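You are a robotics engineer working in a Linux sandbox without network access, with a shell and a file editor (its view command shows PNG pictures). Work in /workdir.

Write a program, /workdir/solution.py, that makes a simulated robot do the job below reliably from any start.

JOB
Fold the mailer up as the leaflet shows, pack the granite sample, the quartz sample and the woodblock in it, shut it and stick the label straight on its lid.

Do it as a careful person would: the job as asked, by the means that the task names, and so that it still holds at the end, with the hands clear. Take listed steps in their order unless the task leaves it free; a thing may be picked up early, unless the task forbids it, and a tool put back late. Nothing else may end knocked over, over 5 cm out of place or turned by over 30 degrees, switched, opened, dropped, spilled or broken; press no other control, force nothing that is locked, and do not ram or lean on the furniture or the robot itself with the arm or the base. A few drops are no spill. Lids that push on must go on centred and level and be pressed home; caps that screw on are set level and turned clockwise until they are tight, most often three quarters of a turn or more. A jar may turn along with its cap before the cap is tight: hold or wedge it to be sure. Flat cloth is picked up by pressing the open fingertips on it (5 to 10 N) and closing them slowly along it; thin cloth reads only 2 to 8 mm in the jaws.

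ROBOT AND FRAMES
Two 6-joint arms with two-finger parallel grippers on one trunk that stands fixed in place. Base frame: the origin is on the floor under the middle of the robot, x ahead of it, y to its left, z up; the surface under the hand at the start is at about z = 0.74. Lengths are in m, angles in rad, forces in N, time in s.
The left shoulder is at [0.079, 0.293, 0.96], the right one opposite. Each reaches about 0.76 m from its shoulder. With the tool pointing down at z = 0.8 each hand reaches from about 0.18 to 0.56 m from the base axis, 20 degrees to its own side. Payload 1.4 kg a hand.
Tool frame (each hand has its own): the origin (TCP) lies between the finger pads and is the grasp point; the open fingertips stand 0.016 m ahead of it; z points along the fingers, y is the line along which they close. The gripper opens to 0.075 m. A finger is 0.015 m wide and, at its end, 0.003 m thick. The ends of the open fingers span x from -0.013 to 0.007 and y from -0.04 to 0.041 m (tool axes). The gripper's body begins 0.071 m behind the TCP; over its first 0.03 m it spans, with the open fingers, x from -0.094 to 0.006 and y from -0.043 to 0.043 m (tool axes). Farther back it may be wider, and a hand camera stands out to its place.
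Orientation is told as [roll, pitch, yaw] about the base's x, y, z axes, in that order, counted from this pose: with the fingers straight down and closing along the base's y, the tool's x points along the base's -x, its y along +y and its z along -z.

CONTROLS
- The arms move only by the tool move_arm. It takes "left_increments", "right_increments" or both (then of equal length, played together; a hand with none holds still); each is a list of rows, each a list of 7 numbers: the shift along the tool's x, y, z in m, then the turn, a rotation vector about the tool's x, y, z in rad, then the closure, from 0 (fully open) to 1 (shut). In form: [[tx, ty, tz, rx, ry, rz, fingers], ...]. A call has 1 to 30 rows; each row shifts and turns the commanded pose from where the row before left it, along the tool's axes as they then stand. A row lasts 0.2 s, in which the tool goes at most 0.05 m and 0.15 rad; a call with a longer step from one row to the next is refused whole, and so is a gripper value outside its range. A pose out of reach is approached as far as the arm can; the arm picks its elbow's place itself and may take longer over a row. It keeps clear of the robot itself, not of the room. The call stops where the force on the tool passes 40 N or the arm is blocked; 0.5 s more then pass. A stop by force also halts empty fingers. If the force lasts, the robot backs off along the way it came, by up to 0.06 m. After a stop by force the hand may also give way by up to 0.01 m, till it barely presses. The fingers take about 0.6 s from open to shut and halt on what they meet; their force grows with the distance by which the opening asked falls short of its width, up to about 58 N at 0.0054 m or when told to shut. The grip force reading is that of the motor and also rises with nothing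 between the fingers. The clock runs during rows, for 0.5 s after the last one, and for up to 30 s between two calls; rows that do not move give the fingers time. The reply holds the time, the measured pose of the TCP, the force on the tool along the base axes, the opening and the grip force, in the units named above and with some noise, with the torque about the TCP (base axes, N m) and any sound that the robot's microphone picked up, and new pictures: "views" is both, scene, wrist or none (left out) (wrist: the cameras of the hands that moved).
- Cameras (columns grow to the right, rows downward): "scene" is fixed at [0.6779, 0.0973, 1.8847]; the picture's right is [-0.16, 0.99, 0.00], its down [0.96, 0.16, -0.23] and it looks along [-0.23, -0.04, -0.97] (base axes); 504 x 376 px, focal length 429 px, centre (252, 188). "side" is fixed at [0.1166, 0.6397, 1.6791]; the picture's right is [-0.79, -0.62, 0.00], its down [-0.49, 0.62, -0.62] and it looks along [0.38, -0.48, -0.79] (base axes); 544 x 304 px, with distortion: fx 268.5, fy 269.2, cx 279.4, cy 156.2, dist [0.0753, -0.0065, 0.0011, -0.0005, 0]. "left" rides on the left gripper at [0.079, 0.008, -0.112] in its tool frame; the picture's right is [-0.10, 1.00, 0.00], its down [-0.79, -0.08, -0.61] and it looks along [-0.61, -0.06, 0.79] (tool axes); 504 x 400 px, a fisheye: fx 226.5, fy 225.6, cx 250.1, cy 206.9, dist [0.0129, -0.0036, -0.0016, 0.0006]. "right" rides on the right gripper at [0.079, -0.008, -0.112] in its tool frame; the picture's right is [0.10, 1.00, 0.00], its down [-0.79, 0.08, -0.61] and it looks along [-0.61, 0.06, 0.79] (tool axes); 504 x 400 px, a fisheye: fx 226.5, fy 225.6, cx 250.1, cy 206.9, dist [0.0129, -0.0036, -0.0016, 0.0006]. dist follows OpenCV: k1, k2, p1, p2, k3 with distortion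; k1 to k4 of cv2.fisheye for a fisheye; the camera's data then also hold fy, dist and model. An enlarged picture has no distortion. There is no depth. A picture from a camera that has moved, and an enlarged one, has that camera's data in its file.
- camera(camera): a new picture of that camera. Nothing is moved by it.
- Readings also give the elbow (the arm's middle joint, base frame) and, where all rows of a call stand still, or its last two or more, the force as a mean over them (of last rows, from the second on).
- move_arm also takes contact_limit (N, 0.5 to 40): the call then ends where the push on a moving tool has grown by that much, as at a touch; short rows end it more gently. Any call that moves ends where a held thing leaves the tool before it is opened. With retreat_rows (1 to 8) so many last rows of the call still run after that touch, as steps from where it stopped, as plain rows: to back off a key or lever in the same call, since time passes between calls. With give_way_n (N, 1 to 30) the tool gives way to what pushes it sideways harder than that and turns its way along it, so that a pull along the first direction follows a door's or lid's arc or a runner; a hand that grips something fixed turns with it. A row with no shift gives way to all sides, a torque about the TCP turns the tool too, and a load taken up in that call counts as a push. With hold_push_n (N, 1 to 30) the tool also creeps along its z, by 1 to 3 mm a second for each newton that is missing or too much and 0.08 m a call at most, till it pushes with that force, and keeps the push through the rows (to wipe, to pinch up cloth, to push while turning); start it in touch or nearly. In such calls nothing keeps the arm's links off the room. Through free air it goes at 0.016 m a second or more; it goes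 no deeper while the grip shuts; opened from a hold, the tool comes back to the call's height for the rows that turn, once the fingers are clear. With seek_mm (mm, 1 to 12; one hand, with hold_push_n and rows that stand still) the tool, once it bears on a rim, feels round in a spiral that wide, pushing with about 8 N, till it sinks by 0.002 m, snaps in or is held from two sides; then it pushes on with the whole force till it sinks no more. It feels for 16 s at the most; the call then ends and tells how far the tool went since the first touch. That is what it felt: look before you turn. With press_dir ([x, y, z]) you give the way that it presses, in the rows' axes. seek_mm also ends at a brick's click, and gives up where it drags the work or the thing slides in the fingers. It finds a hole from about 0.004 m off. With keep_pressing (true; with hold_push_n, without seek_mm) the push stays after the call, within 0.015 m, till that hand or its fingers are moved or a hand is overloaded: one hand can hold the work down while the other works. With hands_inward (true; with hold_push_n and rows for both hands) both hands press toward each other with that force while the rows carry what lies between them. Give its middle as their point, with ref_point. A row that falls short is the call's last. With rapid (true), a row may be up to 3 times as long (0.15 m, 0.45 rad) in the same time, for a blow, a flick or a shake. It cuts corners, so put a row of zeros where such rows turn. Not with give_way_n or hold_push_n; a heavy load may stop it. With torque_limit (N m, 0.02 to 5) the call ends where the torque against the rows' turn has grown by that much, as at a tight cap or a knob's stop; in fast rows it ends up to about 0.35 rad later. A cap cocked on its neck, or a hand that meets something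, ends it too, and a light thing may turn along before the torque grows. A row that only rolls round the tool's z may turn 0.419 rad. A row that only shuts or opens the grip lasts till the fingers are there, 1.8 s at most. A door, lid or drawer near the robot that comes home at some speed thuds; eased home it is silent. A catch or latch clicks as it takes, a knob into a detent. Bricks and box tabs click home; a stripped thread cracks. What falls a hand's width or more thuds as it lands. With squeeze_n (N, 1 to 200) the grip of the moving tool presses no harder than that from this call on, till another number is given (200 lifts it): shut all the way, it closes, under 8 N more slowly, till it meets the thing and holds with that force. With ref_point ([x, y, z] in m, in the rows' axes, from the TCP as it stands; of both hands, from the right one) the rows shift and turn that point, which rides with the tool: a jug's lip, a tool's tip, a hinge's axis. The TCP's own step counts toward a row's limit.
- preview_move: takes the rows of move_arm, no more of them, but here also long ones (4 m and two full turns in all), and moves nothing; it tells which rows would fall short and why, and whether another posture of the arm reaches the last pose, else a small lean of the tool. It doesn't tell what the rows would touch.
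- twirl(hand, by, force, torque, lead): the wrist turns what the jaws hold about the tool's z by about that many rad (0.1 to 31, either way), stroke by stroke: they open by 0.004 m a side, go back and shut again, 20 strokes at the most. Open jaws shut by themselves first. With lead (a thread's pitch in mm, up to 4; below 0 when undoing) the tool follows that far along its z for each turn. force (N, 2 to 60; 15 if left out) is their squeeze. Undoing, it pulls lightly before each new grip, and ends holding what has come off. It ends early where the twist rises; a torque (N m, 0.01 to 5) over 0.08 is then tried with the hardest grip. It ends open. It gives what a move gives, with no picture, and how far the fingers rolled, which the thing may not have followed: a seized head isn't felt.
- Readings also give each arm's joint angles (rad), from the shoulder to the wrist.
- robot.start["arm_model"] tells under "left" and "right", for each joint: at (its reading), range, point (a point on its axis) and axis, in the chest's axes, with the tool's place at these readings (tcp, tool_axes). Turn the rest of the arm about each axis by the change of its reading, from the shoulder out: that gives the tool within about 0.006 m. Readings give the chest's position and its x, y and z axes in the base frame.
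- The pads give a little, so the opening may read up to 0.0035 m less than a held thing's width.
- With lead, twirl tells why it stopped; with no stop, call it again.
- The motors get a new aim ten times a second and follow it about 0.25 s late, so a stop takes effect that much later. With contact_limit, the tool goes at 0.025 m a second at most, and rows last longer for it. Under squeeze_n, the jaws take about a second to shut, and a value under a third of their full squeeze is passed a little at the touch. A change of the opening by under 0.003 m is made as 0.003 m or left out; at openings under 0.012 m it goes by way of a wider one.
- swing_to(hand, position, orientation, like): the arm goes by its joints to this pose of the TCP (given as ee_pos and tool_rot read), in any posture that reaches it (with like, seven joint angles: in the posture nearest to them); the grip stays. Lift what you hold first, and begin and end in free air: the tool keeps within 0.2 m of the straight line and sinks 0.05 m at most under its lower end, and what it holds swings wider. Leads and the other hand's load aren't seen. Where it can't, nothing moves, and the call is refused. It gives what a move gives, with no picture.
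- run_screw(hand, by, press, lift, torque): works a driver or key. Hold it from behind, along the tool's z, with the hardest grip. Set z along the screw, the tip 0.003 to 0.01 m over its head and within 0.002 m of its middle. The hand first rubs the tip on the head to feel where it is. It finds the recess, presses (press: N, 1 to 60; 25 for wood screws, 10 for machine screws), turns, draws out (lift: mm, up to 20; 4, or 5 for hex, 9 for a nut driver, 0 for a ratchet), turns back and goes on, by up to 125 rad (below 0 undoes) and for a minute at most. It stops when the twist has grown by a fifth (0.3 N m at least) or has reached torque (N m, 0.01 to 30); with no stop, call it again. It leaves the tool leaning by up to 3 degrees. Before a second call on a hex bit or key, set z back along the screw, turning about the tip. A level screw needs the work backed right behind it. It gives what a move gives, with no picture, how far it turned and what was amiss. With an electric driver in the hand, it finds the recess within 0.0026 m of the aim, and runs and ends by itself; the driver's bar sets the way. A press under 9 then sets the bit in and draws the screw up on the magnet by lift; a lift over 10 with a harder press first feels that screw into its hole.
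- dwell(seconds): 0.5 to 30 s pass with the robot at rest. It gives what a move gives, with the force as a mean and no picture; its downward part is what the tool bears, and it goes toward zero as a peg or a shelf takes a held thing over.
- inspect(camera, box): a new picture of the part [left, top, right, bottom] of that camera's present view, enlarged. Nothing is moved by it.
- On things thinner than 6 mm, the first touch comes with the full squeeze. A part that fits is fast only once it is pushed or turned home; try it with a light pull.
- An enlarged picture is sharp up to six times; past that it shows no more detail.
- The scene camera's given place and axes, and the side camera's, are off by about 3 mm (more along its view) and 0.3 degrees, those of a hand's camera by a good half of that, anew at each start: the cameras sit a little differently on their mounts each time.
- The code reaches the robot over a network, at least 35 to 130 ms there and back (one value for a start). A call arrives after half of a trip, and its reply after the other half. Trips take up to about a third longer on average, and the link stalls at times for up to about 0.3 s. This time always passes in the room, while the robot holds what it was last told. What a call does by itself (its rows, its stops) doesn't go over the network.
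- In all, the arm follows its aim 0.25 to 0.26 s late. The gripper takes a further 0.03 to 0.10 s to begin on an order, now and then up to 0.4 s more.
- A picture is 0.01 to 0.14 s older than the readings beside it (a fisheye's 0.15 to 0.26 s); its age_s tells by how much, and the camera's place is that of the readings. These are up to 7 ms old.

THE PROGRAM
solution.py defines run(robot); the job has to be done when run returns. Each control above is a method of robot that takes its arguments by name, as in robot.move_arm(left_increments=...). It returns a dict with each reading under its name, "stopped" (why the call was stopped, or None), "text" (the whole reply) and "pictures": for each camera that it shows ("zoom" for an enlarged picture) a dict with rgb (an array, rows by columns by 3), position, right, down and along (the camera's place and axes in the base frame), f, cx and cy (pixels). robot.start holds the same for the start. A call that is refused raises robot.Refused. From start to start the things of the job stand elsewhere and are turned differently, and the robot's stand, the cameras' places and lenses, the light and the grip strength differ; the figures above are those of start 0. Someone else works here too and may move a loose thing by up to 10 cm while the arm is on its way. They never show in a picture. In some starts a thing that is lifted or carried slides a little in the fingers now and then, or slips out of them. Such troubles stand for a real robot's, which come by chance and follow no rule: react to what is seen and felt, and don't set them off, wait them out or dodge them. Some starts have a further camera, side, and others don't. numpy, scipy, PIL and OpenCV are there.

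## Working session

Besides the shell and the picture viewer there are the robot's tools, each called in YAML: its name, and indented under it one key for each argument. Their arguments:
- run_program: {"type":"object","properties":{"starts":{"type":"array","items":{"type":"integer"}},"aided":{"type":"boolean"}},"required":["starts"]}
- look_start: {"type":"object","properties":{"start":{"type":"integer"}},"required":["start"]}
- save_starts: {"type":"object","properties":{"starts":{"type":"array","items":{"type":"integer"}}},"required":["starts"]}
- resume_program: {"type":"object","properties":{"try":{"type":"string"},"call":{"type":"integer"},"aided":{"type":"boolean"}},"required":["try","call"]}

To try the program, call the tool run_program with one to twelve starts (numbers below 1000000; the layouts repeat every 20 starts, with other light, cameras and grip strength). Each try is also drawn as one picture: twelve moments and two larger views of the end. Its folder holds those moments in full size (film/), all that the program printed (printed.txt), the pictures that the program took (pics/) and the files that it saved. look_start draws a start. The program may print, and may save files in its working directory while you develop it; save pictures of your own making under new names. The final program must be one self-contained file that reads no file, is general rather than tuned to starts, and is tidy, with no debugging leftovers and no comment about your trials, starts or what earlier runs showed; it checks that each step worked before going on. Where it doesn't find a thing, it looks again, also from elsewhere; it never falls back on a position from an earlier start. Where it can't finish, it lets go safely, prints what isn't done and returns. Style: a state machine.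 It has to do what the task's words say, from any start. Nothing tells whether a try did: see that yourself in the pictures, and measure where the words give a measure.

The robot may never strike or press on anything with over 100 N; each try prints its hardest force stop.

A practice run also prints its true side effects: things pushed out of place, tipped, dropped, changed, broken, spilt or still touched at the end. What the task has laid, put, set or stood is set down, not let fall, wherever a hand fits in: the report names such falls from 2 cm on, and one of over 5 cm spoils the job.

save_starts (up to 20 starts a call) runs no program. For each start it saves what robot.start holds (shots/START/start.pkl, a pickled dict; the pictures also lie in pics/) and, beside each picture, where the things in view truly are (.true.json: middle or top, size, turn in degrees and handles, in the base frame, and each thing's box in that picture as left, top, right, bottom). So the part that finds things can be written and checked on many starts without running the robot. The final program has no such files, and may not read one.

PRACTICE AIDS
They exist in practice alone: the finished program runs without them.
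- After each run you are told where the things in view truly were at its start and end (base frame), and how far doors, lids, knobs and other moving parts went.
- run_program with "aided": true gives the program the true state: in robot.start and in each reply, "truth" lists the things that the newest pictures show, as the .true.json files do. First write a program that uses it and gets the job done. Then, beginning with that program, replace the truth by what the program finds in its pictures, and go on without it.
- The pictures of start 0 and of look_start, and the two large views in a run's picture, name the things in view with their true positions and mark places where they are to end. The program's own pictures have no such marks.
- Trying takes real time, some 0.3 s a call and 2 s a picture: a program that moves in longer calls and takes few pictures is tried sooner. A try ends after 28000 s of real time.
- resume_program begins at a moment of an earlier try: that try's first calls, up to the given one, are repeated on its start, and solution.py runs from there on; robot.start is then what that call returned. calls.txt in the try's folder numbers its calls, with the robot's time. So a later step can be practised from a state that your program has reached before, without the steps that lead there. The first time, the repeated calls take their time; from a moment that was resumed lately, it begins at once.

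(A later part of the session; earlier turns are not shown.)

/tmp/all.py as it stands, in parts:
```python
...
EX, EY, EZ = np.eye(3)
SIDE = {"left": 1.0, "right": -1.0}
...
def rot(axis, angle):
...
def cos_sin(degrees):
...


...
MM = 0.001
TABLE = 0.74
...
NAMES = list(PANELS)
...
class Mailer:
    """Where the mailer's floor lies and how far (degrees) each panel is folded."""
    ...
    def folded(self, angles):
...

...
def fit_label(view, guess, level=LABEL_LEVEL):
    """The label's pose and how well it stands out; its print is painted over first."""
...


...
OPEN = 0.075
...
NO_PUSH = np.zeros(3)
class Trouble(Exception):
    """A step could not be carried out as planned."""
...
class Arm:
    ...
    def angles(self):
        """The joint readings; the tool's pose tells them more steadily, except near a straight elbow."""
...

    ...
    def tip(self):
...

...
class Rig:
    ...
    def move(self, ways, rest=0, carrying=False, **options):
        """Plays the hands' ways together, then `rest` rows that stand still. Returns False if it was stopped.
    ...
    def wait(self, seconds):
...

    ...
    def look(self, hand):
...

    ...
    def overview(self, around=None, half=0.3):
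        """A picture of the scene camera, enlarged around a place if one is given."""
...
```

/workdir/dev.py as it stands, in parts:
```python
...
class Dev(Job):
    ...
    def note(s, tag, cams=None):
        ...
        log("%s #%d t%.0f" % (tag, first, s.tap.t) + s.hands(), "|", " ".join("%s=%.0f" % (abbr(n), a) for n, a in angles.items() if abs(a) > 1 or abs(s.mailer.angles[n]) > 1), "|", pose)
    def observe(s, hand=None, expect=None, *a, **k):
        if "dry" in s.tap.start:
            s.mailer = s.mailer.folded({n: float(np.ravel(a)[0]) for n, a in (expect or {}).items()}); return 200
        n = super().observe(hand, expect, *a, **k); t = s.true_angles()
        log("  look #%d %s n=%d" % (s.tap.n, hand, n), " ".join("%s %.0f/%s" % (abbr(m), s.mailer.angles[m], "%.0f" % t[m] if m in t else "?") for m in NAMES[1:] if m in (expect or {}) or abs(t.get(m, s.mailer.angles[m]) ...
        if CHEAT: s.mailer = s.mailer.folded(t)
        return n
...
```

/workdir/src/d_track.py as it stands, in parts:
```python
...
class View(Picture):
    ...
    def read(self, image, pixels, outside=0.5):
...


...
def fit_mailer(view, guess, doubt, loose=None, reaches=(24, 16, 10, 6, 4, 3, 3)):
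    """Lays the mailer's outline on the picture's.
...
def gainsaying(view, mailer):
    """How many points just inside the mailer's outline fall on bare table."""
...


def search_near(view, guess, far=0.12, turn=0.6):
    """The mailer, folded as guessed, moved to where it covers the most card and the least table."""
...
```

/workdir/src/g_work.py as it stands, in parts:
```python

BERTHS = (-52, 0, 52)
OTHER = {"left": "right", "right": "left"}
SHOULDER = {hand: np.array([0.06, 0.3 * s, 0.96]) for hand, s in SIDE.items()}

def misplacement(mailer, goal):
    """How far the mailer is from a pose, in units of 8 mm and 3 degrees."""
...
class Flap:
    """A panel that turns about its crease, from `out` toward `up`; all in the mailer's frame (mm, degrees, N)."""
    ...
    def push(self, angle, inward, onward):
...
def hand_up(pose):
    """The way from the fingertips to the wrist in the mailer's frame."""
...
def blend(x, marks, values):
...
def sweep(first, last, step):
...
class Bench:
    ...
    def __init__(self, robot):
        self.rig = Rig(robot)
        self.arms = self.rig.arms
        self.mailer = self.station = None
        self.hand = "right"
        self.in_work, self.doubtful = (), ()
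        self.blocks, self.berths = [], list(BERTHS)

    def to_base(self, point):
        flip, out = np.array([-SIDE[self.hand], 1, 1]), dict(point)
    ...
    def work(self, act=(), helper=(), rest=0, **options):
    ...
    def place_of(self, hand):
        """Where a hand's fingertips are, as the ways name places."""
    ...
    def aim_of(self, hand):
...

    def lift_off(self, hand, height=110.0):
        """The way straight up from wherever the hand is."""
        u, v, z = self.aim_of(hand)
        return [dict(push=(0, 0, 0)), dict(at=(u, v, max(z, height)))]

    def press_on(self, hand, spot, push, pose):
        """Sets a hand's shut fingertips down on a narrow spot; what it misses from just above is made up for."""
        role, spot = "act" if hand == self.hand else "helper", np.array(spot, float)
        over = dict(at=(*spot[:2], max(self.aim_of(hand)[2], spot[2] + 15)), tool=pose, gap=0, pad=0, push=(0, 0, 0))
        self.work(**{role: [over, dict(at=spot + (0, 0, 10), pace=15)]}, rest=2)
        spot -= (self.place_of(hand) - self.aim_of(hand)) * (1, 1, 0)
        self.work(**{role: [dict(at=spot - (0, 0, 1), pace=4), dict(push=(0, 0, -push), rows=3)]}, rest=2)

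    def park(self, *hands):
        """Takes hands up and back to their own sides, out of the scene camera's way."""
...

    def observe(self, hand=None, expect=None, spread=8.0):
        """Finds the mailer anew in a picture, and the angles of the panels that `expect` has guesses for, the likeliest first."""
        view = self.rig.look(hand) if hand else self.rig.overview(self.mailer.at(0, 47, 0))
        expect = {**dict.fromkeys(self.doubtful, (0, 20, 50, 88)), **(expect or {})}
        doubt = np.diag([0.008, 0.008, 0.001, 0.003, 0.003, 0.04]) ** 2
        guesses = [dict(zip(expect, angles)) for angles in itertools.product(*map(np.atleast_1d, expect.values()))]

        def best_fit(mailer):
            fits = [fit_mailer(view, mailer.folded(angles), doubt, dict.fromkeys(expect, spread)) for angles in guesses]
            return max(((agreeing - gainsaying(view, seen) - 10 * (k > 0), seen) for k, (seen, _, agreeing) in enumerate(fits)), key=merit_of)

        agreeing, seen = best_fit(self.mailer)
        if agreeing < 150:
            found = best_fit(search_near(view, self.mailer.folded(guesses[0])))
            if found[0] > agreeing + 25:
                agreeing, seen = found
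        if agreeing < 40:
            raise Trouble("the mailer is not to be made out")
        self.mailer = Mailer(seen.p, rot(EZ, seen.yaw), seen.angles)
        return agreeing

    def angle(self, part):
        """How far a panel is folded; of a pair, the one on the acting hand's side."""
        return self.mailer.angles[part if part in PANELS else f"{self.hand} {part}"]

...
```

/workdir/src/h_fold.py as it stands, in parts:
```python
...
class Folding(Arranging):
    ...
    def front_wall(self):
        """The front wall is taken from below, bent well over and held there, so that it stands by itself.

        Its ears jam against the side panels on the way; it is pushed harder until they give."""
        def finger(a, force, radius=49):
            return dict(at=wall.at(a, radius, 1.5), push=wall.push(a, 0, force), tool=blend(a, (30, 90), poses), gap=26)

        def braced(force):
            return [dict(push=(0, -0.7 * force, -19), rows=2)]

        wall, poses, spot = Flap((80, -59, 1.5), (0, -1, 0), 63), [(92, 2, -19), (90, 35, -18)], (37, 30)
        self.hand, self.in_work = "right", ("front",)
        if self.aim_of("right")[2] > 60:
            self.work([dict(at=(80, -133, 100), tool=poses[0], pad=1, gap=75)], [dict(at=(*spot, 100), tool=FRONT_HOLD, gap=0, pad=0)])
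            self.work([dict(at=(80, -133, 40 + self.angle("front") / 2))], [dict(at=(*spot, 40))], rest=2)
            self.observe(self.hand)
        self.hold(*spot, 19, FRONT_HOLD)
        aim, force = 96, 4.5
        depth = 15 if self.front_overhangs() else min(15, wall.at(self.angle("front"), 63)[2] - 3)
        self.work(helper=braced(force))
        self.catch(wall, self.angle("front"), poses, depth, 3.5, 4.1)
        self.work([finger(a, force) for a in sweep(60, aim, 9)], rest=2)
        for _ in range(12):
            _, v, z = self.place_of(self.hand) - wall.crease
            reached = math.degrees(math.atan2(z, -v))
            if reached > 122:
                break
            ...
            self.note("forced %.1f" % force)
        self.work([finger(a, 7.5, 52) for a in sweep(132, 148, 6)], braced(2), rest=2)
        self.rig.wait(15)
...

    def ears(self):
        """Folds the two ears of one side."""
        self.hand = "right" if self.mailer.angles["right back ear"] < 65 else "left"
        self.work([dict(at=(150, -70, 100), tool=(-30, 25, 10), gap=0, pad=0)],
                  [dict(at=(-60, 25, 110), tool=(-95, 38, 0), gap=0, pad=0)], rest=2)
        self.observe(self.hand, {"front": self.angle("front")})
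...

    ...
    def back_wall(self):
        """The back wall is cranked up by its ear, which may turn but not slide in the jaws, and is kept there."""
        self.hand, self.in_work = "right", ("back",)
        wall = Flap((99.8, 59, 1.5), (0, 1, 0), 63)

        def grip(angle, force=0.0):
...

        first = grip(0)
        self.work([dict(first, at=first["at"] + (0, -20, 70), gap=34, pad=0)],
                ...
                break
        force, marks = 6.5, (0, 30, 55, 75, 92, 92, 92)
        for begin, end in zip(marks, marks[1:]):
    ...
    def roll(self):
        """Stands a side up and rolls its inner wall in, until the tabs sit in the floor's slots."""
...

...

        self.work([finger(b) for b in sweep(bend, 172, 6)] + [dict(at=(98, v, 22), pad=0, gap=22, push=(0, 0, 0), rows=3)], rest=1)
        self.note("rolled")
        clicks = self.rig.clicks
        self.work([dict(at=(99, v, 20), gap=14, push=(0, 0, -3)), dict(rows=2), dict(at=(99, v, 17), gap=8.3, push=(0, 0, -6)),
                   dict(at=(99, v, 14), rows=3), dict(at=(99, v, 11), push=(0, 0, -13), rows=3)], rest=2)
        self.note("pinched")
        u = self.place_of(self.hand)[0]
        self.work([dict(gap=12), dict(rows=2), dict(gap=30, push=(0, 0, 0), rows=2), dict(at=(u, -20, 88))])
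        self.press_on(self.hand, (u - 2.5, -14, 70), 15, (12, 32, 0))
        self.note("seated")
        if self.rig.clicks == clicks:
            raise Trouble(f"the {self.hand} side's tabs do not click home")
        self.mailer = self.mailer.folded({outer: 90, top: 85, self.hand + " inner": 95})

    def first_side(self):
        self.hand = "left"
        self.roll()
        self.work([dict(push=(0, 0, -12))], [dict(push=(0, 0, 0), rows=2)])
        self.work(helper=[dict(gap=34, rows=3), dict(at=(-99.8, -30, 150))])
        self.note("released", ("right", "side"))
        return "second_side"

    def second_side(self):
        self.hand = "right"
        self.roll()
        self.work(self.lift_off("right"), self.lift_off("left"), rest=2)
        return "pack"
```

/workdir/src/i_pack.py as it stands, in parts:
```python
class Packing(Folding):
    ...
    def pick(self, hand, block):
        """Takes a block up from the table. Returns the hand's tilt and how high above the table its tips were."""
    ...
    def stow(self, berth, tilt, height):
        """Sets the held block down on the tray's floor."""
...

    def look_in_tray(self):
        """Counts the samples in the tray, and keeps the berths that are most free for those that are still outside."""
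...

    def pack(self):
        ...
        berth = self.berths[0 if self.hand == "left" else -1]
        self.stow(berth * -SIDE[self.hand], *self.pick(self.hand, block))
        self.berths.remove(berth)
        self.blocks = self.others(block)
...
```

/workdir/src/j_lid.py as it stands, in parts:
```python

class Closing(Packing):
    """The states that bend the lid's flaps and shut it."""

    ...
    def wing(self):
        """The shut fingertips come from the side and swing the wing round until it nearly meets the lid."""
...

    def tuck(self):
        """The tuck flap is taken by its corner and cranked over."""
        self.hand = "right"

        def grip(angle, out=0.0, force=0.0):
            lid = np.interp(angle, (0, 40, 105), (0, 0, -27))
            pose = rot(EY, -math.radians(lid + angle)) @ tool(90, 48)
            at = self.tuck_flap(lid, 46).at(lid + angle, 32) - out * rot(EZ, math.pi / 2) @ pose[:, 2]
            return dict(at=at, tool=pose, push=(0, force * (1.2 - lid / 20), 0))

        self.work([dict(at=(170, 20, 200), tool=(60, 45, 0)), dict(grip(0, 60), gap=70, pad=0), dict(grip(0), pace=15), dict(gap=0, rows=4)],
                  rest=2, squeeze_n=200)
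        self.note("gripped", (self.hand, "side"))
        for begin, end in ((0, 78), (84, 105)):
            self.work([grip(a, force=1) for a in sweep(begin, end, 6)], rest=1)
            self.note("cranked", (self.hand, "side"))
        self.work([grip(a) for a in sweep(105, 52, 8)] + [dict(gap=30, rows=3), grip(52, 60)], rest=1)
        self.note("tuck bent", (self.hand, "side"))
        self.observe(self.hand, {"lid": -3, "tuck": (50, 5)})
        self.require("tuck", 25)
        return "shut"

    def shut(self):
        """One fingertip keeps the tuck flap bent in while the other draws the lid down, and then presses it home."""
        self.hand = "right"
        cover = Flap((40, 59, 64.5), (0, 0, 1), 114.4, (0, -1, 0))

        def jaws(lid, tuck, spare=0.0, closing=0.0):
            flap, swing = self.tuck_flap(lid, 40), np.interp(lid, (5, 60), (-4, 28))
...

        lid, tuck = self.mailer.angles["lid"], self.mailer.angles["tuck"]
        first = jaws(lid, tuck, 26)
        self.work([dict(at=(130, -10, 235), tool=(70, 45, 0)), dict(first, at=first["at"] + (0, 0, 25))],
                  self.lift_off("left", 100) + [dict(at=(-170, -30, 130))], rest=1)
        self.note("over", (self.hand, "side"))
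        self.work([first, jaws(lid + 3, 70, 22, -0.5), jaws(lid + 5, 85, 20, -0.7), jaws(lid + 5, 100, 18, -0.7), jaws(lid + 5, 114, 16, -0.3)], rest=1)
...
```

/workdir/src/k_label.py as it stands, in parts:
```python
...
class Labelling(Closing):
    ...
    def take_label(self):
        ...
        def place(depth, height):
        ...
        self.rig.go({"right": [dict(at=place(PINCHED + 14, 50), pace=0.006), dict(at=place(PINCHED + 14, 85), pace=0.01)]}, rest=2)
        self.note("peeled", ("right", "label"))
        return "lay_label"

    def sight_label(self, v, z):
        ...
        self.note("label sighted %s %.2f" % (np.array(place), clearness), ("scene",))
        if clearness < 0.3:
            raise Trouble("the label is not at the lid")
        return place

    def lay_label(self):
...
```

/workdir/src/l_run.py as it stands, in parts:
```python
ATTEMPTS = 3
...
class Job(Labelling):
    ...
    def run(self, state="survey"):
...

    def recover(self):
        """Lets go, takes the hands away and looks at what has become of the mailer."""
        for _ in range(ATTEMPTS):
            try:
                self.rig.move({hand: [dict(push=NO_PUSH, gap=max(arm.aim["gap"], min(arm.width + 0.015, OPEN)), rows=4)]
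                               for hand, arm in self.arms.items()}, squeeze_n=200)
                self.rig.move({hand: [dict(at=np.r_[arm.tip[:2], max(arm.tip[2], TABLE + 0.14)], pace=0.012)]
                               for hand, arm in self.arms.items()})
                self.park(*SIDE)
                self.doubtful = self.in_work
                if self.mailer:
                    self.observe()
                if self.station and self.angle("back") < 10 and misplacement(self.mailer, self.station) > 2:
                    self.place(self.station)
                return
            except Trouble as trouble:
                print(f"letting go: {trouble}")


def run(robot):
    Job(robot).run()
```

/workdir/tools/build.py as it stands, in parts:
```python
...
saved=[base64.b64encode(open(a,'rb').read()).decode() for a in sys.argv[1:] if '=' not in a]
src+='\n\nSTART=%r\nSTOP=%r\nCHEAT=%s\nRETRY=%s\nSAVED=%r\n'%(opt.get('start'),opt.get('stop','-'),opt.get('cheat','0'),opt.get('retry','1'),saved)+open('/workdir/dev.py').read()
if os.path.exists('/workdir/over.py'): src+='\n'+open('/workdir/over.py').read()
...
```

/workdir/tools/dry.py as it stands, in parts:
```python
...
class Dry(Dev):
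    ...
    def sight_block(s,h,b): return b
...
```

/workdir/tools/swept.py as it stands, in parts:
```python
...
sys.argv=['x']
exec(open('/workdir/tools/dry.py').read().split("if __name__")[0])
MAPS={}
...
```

```bash
cd /workdir && cat > tools/ed.py <<'E'
def sub(f,a,b):
    f='/workdir/src/'+f if '/' not in f else f
    s=open(f).read(); assert s.count(a)==1,(f,a,s.count(a)); open(f,'w').write(s.replace(a,b))
def between(f,a,b,new):
    f='/workdir/src/'+f if '/' not in f else f
    s=open(f).read(); assert s.count(a)==1,(f,a,s.count(a)); i=s.index(a); j=s.index(b,i+1) if b else len(s); open(f,'w').write(s[:i]+new+s[j:])
E
python3 - <<'E'
exec(open('/workdir/tools/ed.py').read())
# --- Bench
sub('g_work.py','''BERTHS = (-52, 0, 52)
''','''BERTHS = (-52, 0, 52)
LIKELY = {**dict.fromkeys(NAMES, (0, 20, 50, 88)), "lid": (0, 11, 35, 66, 91)}
''')
sub('g_work.py','''        self.blocks, self.berths = [], list(BERTHS)
''','''        self.blocks, self.berths = [], list(BERTHS)
        self.clicks_before = {}
''')
between('g_work.py','    def lift_off(','    def press_on(','''    def lift_off(self, hand, height=110.0, gap=8.0):
        """The way straight up from wherever the hand is. The jaws part first, as card can wedge between shut ones."""
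        u, v, z = self.aim_of(hand)
        return [dict(push=(0, 0, 0)), dict(gap=max(gap, self.arms[hand].aim["gap"] / MM), rows=2), dict(at=(u, v, max(z, height)))]

    def pressing(self, hand):
        return np.any(self.arms[hand].aim["push"])

    def require_grip(self, hand, what):
        if self.arms[hand].width < 0.0008:
            raise Trouble(f"{what} is not in the jaws")

''')
between('g_work.py','    def observe(','    def angle(','''    def match(self, view, expect):
        """The mailer as it best fits a view, with these guesses for its panels' angles, and how well it does."""
        doubt = np.diag([0.008, 0.008, 0.001, 0.003, 0.003, 0.04]) ** 2

        def fit(guess, handicap):
            seen, _, agreeing = fit_mailer(view, guess, doubt, dict.fromkeys(expect, 8.0))
            return agreeing - gainsaying(view, seen) - handicap, seen, guess

        guesses = itertools.product(*map(np.atleast_1d, expect.values()))
        fits = [fit(self.mailer.folded(dict(zip(expect, angles))), 10 * (k > 0)) for k, angles in enumerate(guesses)]
        likeliest = sorted(fits, key=merit_of)[-6:]
        if likeliest[-1][0] < 150:
            fits += [fit(search_near(view, guess), 25) for _, _, guess in likeliest]
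        return max(fits, key=merit_of)[:2]

    def observe(self, hand=None, expect=None):
        """Finds the mailer anew, and the angles of the panels that `expect` has guesses for, the likeliest first.

        Where the hand's camera does not make it out, the other hand's and the scene camera are asked."""
        expect = {**{name: LIKELY[name] for name in self.doubtful}, **(expect or {})}
        for camera in (hand, OTHER[hand], None) if hand else (None,):
            view = self.rig.look(camera) if camera else self.rig.overview(self.mailer.at(0, 47, 0))
            agreeing, seen = self.match(view, expect)
            if agreeing >= 40:
                self.mailer, self.doubtful = Mailer(seen.p, rot(EZ, seen.yaw), seen.angles), ()
                return agreeing
        raise Trouble("the mailer is not to be made out")

''')
# --- front wall
sub('h_fold.py','''        def braced(force):
            return [dict(push=(0, -0.7 * force, -19), rows=2)]
''','''        def braced(force, weight=10):
            return [dict(push=(0, -0.7 * force, -weight), rows=2)]
''')
sub('h_fold.py','self.work(helper=braced(force))\n','self.work(helper=braced(force, 19))\n')
sub('h_fold.py','sweep(132, 148, 6)], braced(2), rest=2)','sweep(132, 148, 6)], braced(2, 15), rest=2)')
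sub('h_fold.py','Its ears jam against the side panels on the way; it is pushed harder until they give."""','''Its ear jams against the side panel on the way and lifts the floor; so the floor is held lightly then,
        and the wall is pushed harder until the ear gives."""''')
# --- back wall and sides
sub('h_fold.py','''        self.hand, self.in_work = "right", ("back",)
        wall = Flap((99.8, 59, 1.5), (0, 1, 0), 63)
''','''        if self.seated("left"):
            return "second_side"
        self.hand, self.in_work = "right", ("back",)
        wall, start = Flap((99.8, 59, 1.5), (0, 1, 0), 63), np.clip(self.angle("back"), 0, 90)
''')
sub('h_fold.py','first = grip(0)','first = grip(start)')
sub('h_fold.py','force, marks = 6.5, (0, 30, 55, 75, 92, 92, 92)','force, marks = 6.5, (start, *(a for a in (30, 55, 75) if a > start), 92, 92, 92)')
between('h_fold.py','''        self.note("rolled")
''',None,'''        self.note("rolled")
        self.seat(v)

    def seat(self, v):
        """The jaws pinch the double wall lightly and slide down it, which takes the tabs to their slots; then it is pressed home."""
        self.clicks_before.setdefault(self.hand, self.rig.clicks)
        for _ in range(3):
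            self.work([dict(at=(99, v, 21), gap=8.3, push=(0, 0, -3)), dict(rows=2), dict(at=(99, v, 17), push=(0, 0, -6)),
                       dict(at=(99, v, 14), rows=3), dict(at=(99, v, 11), push=(0, 0, -13), rows=3)], rest=2)
            self.note("pinched")
            u = self.place_of(self.hand)[0]
            self.work([dict(push=(0, 0, 0), rows=3), dict(rows=2), dict(gap=30, rows=2), dict(at=(u, -20, 88))])
            self.press_on(self.hand, (u - 2.5, -14, 70), 15, (12, 32, 0))
            self.note("seated")
            if self.seated(self.hand):
                return self.heed_clicks()
            self.work(self.lift_off(self.hand, 90) + [dict(at=(88, v, 90), tool=(0, 28, 0), gap=58), dict(at=(86, v, 28), pace=12),
                                                      dict(at=(98, v, 22), gap=22, rows=4)], rest=2)
        raise Trouble(f"the {self.hand} side's tabs do not click home")

    def seated(self, hand):
        return self.rig.clicks > self.clicks_before.get(hand, math.inf)

    def heed_clicks(self):
        """A side whose tabs have clicked home stands square, and keeps the ears and the walls so."""
        for hand in filter(self.seated, SIDE):
            square = ["front", "back", *(f"{hand} {part}" for part in ("front ear", "back ear", "outer", "top", "inner"))]
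            self.mailer = self.mailer.folded(dict.fromkeys(square, 89.5))
            self.in_work = tuple(name for name in self.in_work if name not in square)

    def first_side(self):
        self.hand = "left"
        self.roll()
        self.work([dict(push=(0, 0, -12))], [dict(push=(0, 0, 0), rows=2)])
        self.work(helper=[dict(gap=34, rows=3), dict(at=(-99.8, -30, 150))])
        self.note("released", ("right", "side"))
        return "second_side"

    def second_side(self):
        self.hand = "right"
        if not self.seated("right"):
            if not self.pressing("left"):
                self.work(helper=[dict(at=(-99, -14, 120), tool=(-12, 32, 0), gap=0, pad=0)], rest=2)
                self.observe("left")
                self.press_on("left", (-97, -14, 70), 12, (-12, 32, 0))
            self.roll()
            self.work(self.lift_off("right"), self.lift_off("left"), rest=2)
        return "pack"
''')
# --- pack
sub('i_pack.py','''        self.stow(berth * -SIDE[self.hand], *self.pick(self.hand, block))
''','''        grasp, source = self.pick(self.hand, block), self.arms[self.hand].aim
        try:
            self.stow(berth * -SIDE[self.hand], *grasp)
        except Trouble:
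            self.put_back(source)
            raise
''')
sub('i_pack.py','''    def look_in_tray(self):''','''    def put_back(self, source):
        """Sets a block that is still in the jaws down where it was taken."""
        arm = self.arms[self.hand]
        if arm.width > 0.012 and arm.aim["gap"] < arm.width - 0.003:
            self.rig.move({self.hand: [dict(at=np.r_[arm.tip[:2], TABLE + 0.11], pace=0.015, push=EZ),
                                       dict(at=np.r_[source["at"][:2], TABLE + 0.11], tool=source["tool"], pace=0.02),
                                       dict(at=source["at"] + 0.02 * EZ), dict(source, pace=0.004)]}, rest=2, carrying=True)

    def look_in_tray(self):''')
# --- lid
between('j_lid.py','class Closing(Packing):','    def tuck(self):','''COVER = Flap((0, 59, 64.5), (0, 0, 1), 114.4, (0, -1, 0))


class Closing(Packing):
    """The states that bend the lid's flaps and shut it."""

    def steady(self):
        """The helper takes hold of the front wall and bears down on it, unless it does so already."""
        helper = OTHER[self.hand]
        if not self.pressing(helper):
            self.work(helper=[dict(at=(-150, -59, 135), gap=40), dict(at=(-72, -59, 110), tool=(-90, 33, 0), pad=0)], rest=2)
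            self.observe(helper)
            self.work(helper=[dict(at=(-66, -59, 85)), dict(at=(-64, -59, 48), pace=10), dict(gap=0, rows=4)], rest=2, squeeze_n=200)
            self.require_grip(helper, "the front wall")
            self.work(helper=[dict(push=(0, 0, -10), rows=2)], rest=1)
            self.note("hold")

    def let_go_of_front(self):
        return self.lift_off(OTHER[self.hand], 110, 36) + [dict(at=(-170, -59, 135))]

    def twist_wing(self):
        """Pushed from behind, a wing takes the lid along; so it is gripped from above and twisted forward first."""
        flap = Flap(COVER.at(self.angle("lid"), 70) + (92, 0, 0), (1, 0, 0), 54.5, (0, -1, 0))

        def grip(angle, out=0.0):
            pose = 90 - angle, 40, 0
            return dict(at=flap.at(angle, 31) + out * hand_up(pose), tool=pose)

        start = self.angle("wing")
        self.work([dict(at=(200, 0, 180), tool=(60, 35, 0), gap=50, pad=0), grip(start, 55), dict(grip(start), pace=15),
                   dict(gap=0, rows=4)], rest=2, squeeze_n=200)
        self.note("gripped")
        self.require_grip(self.hand, "the wing")
        self.work([grip(a) for a in sweep(start, 105, 6)], rest=2)
        self.note("twisted", (self.hand, "side"))
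        self.work([grip(a) for a in sweep(105, 57, 7)] + [dict(gap=30, rows=3), grip(57, 55)], rest=1)
        self.note("wing let go")
        self.mailer = self.mailer.folded({self.hand + " wing": 53})

    def push_wing(self):
        """The shut fingertips come from the side and swing the wing on until it nearly meets the lid."""
        flap = Flap(COVER.at(self.angle("lid"), 55) + (92, 0, 0), (1, 0, 0), 54.5, (0, -1, 0))

        def finger(a, force=1.7):
            at = flap.at(a, 42, np.interp(a, (0, 70), (8, 3))) - (0, 4 * cos_sin(a)[0] * bool(force), 0)
            return dict(at=at, push=flap.push(a, 0, force),
                        tool=blend(a, (0, 60, 110, 165), [(0, 4, 60), (0, 12, 58), (0, 40, 45), (0, 58, 20)]))

        start = self.angle("wing") - 30
        first = finger(start, 0)
        self.work([dict(first, at=first["at"] + (60, -20, 25), gap=0, pad=0), dict(at=first["at"] + (40, 0, 0)), first])
        self.work([finger(a) for a in sweep(start + 20, 162, 9)], rest=2)
        self.note("wing")
        if np.linalg.norm(self.place_of(self.hand) - self.aim_of(self.hand)) > 14:
            raise Trouble(f"the {self.hand} wing does not bend over")
        self.rig.wait(8)
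        self.work([finger(a, 0) for a in sweep(162, 75, 22)] + [dict(at=(150, -10, 135))], rest=2)
        self.note("wing bent", (self.hand, "side"))
        self.mailer = self.mailer.folded({self.hand + " wing": 95})

    def wings(self):
        """Bends one wing."""
        self.hand = "left" if self.mailer.angles["left wing"] < 80 else "right"
        self.in_work = "lid", self.hand + " wing"
        self.steady()
        if self.angle("wing") < 38:
            self.twist_wing()
        self.push_wing()
        if self.hand == "right":
            return "tuck"
        self.work(helper=self.let_go_of_front())
        return "wings"

    @staticmethod
    def tuck_flap(lid, u=0.0):
        """The tuck flap for a lid shut by so many degrees; its angle counts from upright."""
        return Flap(COVER.at(lid, COVER.length) + (u, 0, 0), (0, 0, 1), 57.6, (0, -1, 0))

''')
between('j_lid.py','    def tuck(self):','    def shut(self):','''    def tuck(self):
        """The tuck flap is taken by its corner and cranked over."""
        self.hand, self.in_work = "right", ("lid", "tuck")
        if self.angle("tuck") > 35:
            return "shut"
        self.steady()
        leaning, start = self.angle("lid"), max(self.angle("tuck"), 0)

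        def grip(angle, out=0.0, force=0.0):
            lid = np.interp(angle, (start, 40, 105), (leaning, 0, -27))
            pose = rot(EY, -math.radians(lid + angle)) @ tool(90, 48)
            at = self.tuck_flap(lid, 46).at(lid + angle, 32) - out * rot(EZ, math.pi / 2) @ pose[:, 2]
            return dict(at=at, tool=pose, push=(0, force * (1.2 - lid / 20), 0))

        self.work([dict(at=(170, 20, 200), tool=(60, 45, 0)), dict(grip(start, 60), gap=70, pad=0), dict(grip(start), pace=15),
                   dict(gap=0, rows=4)], rest=2, squeeze_n=200)
        self.note("gripped", (self.hand, "side"))
        self.require_grip(self.hand, "the tuck flap")
        self.work([grip(a, force=1) for a in sweep(start, 105, 6)], rest=1)
        self.note("cranked", (self.hand, "side"))
        if np.linalg.norm(self.place_of(self.hand) - self.aim_of(self.hand)) > 28:
            raise Trouble("the tuck flap does not bend over")
        self.work([grip(a) for a in sweep(105, 52, 8)] + [dict(gap=30, rows=3), grip(52, 60)], rest=1)
        self.note("tuck bent", (self.hand, "side"))
        self.mailer = self.mailer.folded({"lid": -3, "tuck": 50})
        return "shut"

''')
sub('j_lid.py','''        self.hand = "right"
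        cover = Flap((40, 59, 64.5), (0, 0, 1), 114.4, (0, -1, 0))
''','''        self.hand, self.in_work = "right", ("lid",)
        cover = Flap(COVER.crease + (40, 0, 0), COVER.out, COVER.length, COVER.up)
''')
sub('j_lid.py','''        lid, tuck = self.mailer.angles["lid"], self.mailer.angles["tuck"]
        first = jaws(lid, tuck, 26)
        self.work([dict(at=(130, -10, 235), tool=(70, 45, 0)), dict(first, at=first["at"] + (0, 0, 25))],
                  self.lift_off("left", 100) + [dict(at=(-170, -30, 130))], rest=1)
''','''        self.work([dict(at=(130, -10, 235), tool=(70, 45, 0))], self.let_go_of_front() if self.pressing("left") else (), rest=2)
        self.observe(self.hand, {name: self.angle(name) for name in ("lid", "tuck")})
        lid, tuck = self.angle("lid"), self.angle("tuck")
        first = jaws(lid, tuck, 26)
        self.work([dict(first, at=first["at"] + (0, 0, 25))], rest=1)
''')
# --- label (observation only for now)
sub('k_label.py','''        self.note("peeled", ("right", "label"))
''','''        self.note("peeled, left on feeder %.2f" % fit_label(self.rig.look("right"), label)[1], ("right", "label"))
''')
sub('k_label.py','''        if clearness < 0.3:
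            raise Trouble("the label is not at the lid")
        return place
''','''        return place
''')
# --- recover
between('l_run.py','    def recover(self):','def run(robot)','''    def recover(self):
        """Lets go, takes the hands away and looks at what has become of the mailer."""
        for _ in range(ATTEMPTS):
            try:
                self.rig.move({hand: [dict(push=NO_PUSH, rows=3), dict(gap=min(arm.width + 0.012, OPEN), rows=2),
                                      dict(gap=OPEN if arm.width > 0.0008 else 0.012, rows=4)]
                               for hand, arm in self.arms.items()}, squeeze_n=200)
                self.rig.move({hand: [dict(at=np.r_[arm.tip[:2], max(arm.tip[2], TABLE + 0.14)], pace=0.012)]
                               for hand, arm in self.arms.items()})
                self.park(*SIDE)
                self.heed_clicks()
                self.doubtful = self.in_work
                if self.mailer:
                    self.observe()
                if self.station and self.angle("back") < 10 and misplacement(self.mailer, self.station) > 2:
                    self.place(self.station)
                return
            except Trouble as trouble:
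                print(f"letting go: {trouble}")


''')
sub('/workdir/dev.py','def observe(s, hand=None, expect=None, *a, **k):','def observe(s, hand=None, expect=None):')
sub('/workdir/dev.py','super().observe(hand, expect, *a, **k)','super().observe(hand, expect)')
E
sed -n 50,110p tools/dry.py
```

```text
    aims={h:s.arms[h].steps(w) for h,w in ways.items()};n=max(map(len,aims.values()))+rest
    plans={h:s.arms[h].commands(a+a[-1:]*(n-len(a))) for h,a in aims.items()};worst={}
    def keep(d,i):
        for k,v in d.items():
            if v<worst.get(k,(999,))[0]: worst[k]=(v,i)
    for i in range(n):
        for h in ways:
            a=s.arms[h];a.commanded,a.drag,a.aim=plans[h][i]
        if i%STRIDE and i<n-1: continue
        keep({k:v for k,v in gaps({h:(*a.commanded,a.aim['gap']) for h,a in s.arms.items()}).items() if k[:3]!='cam'},i)
        keep({k+('' if k[:3]=='cam' else "'"):v for k,v in gaps({h:(*a.tcp(a.aim),a.aim['gap']) for h,a in s.arms.items()}).items()},i)
        for h in ways:
            if JOB.mailer and TOUCH: keep(touching(JOB.mailer,h,*s.arms[h].tcp(s.arms[h].aim),s.arms[h].aim['gap']),i)
    for h,a in s.arms.items():
        p,R=a.tcp(a.aim);q=solve_arm(h,p,R);P,A,_,_=chain(h,q);q=q+FLEX*(np.cross(A,p-P)@a.aim['push']);p,R=chain(h,q)[2:]
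        a.reading={**a.reading,h+'_joint angles':np.insert(q,2,0),h+'_width':0.04 if abs(a.aim['gap']-0.03)<1e-6 else a.aim['gap'],h+'_ee_pos':p,h+'_wrist_force':-a.aim['push'],h+'_tool_rot':Rotation.from_matrix(R@DOWN).as_euler('xyz')}
    JOB.tap.t+=0.2*n+0.7;s.clicks+=1
    lim=LIM
    bad=' '.join('%s=%.0f@%d'%(k,v,i) for k,(v,i) in worst.items() if (TOUCH if ':' in k else v<lim[k[0]]))
    fr=[f for f in _i.stack() if f.filename=='solution.py' and f.function not in ('go','work','move','run')]
    if bad: print('  ','<'.join('%s:%d'%(f.function,f.lineno) for f in fr[:2]),JOB.hand[0],'n=%d'%n,bad)
    return True
Rig.move=dry_move;STRIDE=2;TOUCH=False;LIM={'m':1,'c':10,'b':4,'h':8,'f':8}
def truth(i):
    return {e['name']:e for f in glob.glob(f'/workdir/shots/{i}/pics/*.true.json') for e in json.load(open(f))['things']}
import glob,json
from PIL import Image
def loadv(f):
    d=json.load(open(f[:-4]+'.json'));d['rgb']=np.array(Image.open(f).convert('RGB'));return View(d)
class Dry(Dev):
    def look_over(s,around=None,half=0): s.park(*SIDE);return [s.view,s.view]
    def take_stock(s):
        s.park(*SIDE)
        if not hasattr(s,'ground'):
            t=truth(s.i);P=lambda e:np.r_[e['centre'][:2],math.radians(e['yaw']+90)]
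            s.blocks=[P(e) for n,e in t.items() if n.endswith('sample') or n=='woodblock'];s.label=P(t['label']);s.feeder=feeder_boxes(s.label)
            s.taken=bulky(table_map(s.view,strangeness(s.view,s.mailer,s.feeder),LOW,HIGH,CELL));s.taken[:round(0.55/CELL)]=False;s.taken[:25]=True
            s.ground=Ground(s.taken,[b.corners for b in s.feeder])
    def sight_block(s,h,b): return b
    def drag(s,b,g): super().drag(b,g);s.blocks=[g if x is b else x for x in s.blocks]
    def pick(s,h,b): r=super().pick(h,b);s.blocks=s.others(b);return r
def setup(i):
    global JOB
    JOB=Dry(Fake());JOB.i=JOB.layout=i;JOB.park(*SIDE)
    f=sorted(glob.glob('/workdir/runs/0[14]7_start%d/pics/*_scene.png'%i))[1:] or glob.glob('/workdir/shots/%d/pics/*scene.png'%i)
    JOB.view=loadv(f[0]);m=truth(i)['mailer'];JOB.mailer=Mailer.lying(*m['centre'][:2],math.radians(m['yaw']));JOB.edge=near_edge(JOB.view);return JOB
if __name__=='__main__':
    a=sys.argv[1:];opt=dict(x.split('=') for x in a if '=' in x);TOUCH='touch' in opt
    for i in [int(x) for x in a if x.isdigit()]:
        job=setup(i);state='plan';print('--',i);ts=[]
        try:
            while state and state!=opt.get('stop') and len(ts)<40:
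                t=job.tap.t;name=state;state=getattr(job,state)();ts.append('%s %.0f'%(name,job.tap.t-t))
        except Trouble as e: print('TROUBLE',state,e)
        print(', '.join(ts) if 'times' in opt else '',int(job.tap.t))
```

```bash
cd /workdir && python3 - <<'E'
exec(open('/workdir/tools/ed.py').read())
sub('g_work.py','''        expect = {**{name: LIKELY[name] for name in self.doubtful}, **(expect or {})}
''','''        doubts = {name: self.mailer.angles[name] for name in self.doubtful}
        expect = {**{name: (now, *(a for a in LIKELY[name] if abs(a - now) > 9)) for name, now in doubts.items()}, **(expect or {})}
''')
sub('g_work.py','self.mailer, self.doubtful = Mailer(seen.p, rot(EZ, seen.yaw), seen.angles), ()','self.mailer = Mailer(seen.p, rot(EZ, seen.yaw), seen.angles)')
sub('/workdir/tools/dry.py','    def sight_block(s,h,b): return b\n','    def sight_block(s,h,b): return b\n    def require_grip(s,h,w): pass\n    def look_in_tray(s): pass\n')
E
python3 tools/build.py && time python3 tools/dry.py 2 9 touch=1 stop=take_label 2>&1 | grep -v "^   \(hold\|pry\|catch\|lay_over\|let_back\|front_\|start_\|back_ear\|ears\|sides\|slide\|stroke\|nudge\|stow\|hover\|pick\)" | cut -c1-190
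```

```text
-- 2
   back_wall:1697 r n=7 r:rbe=-2@4
   back_wall:1697 r n=7 r:rbe=-2@0
   back_wall:1697 r n=7 r:rbe=-2@0
   back_wall:1704 r n=9 r:rbe=-4@4
   back_wall:1704 r n=7 r:rbe=-2@0
   back_wall:1716 r n=11 l:lid=-3@0
   roll:1732<first_side:1773 l n=12 l:li=-4@4
   roll:1740<first_side:1773 l n=32 l:lo=-1@26 l:lfe=0@30
   seat:1748<roll:1742 l n=12 l:lfe=-6@8 l:lo=1@10 l:lbe=2@10
   seat:1752<roll:1742 l n=10 l:lfe=-6@0 l:lbe=2@0 l:lo=-3@6
   first_side:1774 l n=2 l:lo=1@0 l:lt=-1@0 l:li=-0@0 r:rbe=-3@0
   first_side:1775 l n=7 r:rbe=0@0
   roll:1732<second_side:1786 r n=12 r:ri=-4@4
   roll:1740<second_side:1786 r n=32 r:ro=-1@26 r:rfe=0@30
   seat:1748<roll:1742 r n=12 r:rfe=-6@6 r:ro=1@10 r:rbe=2@10
   seat:1752<roll:1742 r n=10 r:rfe=-6@0 r:rbe=2@0 r:ro=-3@6
   second_side:1787 r n=9 r:ro=-1@4 r:rt=-1@0 r:ri=-0@0 l:lo=0@2 l:lt=-1@0 l:li=-0@0
   steady:1888<wings:1940 l n=11 r:fron=-2@8
   steady:1890<wings:1940 l n=3 r:fron=-2@0
   twist_wing:1905<wings:1942 l n=24 l:lw=-3@22
   twist_wing:1909<wings:1942 l n=21 l:lw=-3@0
   push_wing:1927<wings:1943 l n=22 l:lw=-9@12
   push_wing:1932<wings:1943 l n=16 l:lw=-8@8
   wings:1946 l n=11 r:fron=-2@0
   steady:1888<wings:1940 r n=11 l:fron=-2@8
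   steady:1890<wings:1940 r n=3 l:fron=-2@0
   twist_wing:1905<wings:1942 r n=20 r:rw=-3@18
   twist_wing:1909<wings:1942 r n=21 r:rw=-3@0
   push_wing:1927<wings:1943 r n=17 r:rw=-9@8
   push_wing:1932<wings:1943 r n=15 r:rw=-8@8
   tuck:1968 r n=25 r:tuck=-4@22
   tuck:1972 r n=22 r:tuck=-6@20 r:lid=-5@20 r:rw=-7@20
   tuck:1976 r n=14 r:lid=-5@0 r:tuck=-6@0 r:rw=-7@0
   shut:1995 r n=13 l:fron=-2@0
   shut:2001 r n=16 r:tuck=-2@2
   shut:2005 r n=4 r:lid=-0@0 r:tuck=-7@2
   shut:2005 r n=4 r:tuck=-12@2
   shut:2005 r n=4 r:tuck=-14@2
   shut:2005 r n=4 r:tuck=-9@0
 570
-- 9
   back_wall:1697 r n=7 r:rbe=-2@4
   back_wall:1697 r n=7 r:rbe=-2@0
   back_wall:1697 r n=7 r:rbe=-2@0
   back_wall:1704 r n=9 r:rbe=-4@4
   back_wall:1704 r n=7 r:rbe=-2@0
   back_wall:1716 r n=11 l:lid=-3@0
   roll:1732<first_side:1773 l n=12 l:li=-4@4
   roll:1740<first_side:1773 l n=32 l:lo=-1@26 l:lfe=0@30
   seat:1748<roll:1742 l n=12 l:lfe=-6@8 l:lo=1@10 l:lbe=2@10
   seat:1752<roll:1742 l n=10 l:lfe=-6@0 l:lbe=2@0 l:lo=-3@6
   first_side:1774 l n=2 l:lo=1@0 l:lt=-1@0 l:li=-0@0 r:rbe=-3@0
   first_side:1775 l n=7 r:rbe=0@0
   roll:1732<second_side:1786 r n=12 r:ri=-4@4
   roll:1740<second_side:1786 r n=32 r:ro=-1@26 r:rfe=0@30
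   seat:1748<roll:1742 r n=12 r:rfe=-6@6 r:ro=1@10 r:rbe=2@10
   seat:1752<roll:1742 r n=10 r:rfe=-6@0 r:rbe=2@0 r:ro=-3@6
   second_side:1787 r n=9 r:ro=-1@4 r:rt=-1@0 r:ri=-0@0 l:lo=0@2 l:lt=-1@0 l:li=-0@0
   steady:1888<wings:1940 l n=11 r:fron=-2@8
   steady:1890<wings:1940 l n=3 r:fron=-2@0
   twist_wing:1905<wings:1942 l n=31 l:lw=-3@28
   twist_wing:1909<wings:1942 l n=21 l:lw=-3@0
   push_wing:1927<wings:1943 l n=22 l:lw=-9@12
   push_wing:1932<wings:1943 l n=16 l:lw=-8@8
   wings:1946 l n=11 r:fron=-2@0
   steady:1888<wings:1940 r n=11 l:fron=-2@8
   steady:1890<wings:1940 r n=3 l:fron=-2@0
   twist_wing:1905<wings:1942 r n=20 r:rw=-3@18
   twist_wing:1909<wings:1942 r n=21 r:rw=-3@0
   push_wing:1927<wings:1943 r n=17 r:rw=-9@8
   push_wing:1932<wings:1943 r n=15 r:rw=-8@8
   tuck:1968 r n=25 r:tuck=-4@22
   tuck:1972 r n=22 r:tuck=-6@20 r:lid=-5@20 r:rw=-7@20
   tuck:1976 r n=14 r:lid=-5@0 r:tuck=-6@0 r:rw=-7@0
   shut:1995 r n=13 l:fron=-2@0
   shut:2001 r n=16 r:tuck=-2@2
   shut:2005 r n=4 r:lid=-0@0 r:tuck=-7@2
   shut:2005 r n=4 r:tuck=-12@2
   shut:2005 r n=4 r:tuck=-14@2
   shut:2005 r n=4 r:tuck=-9@0
 583
real	0m35.879s
user	0m35.764s
sys	0m0.136s
```

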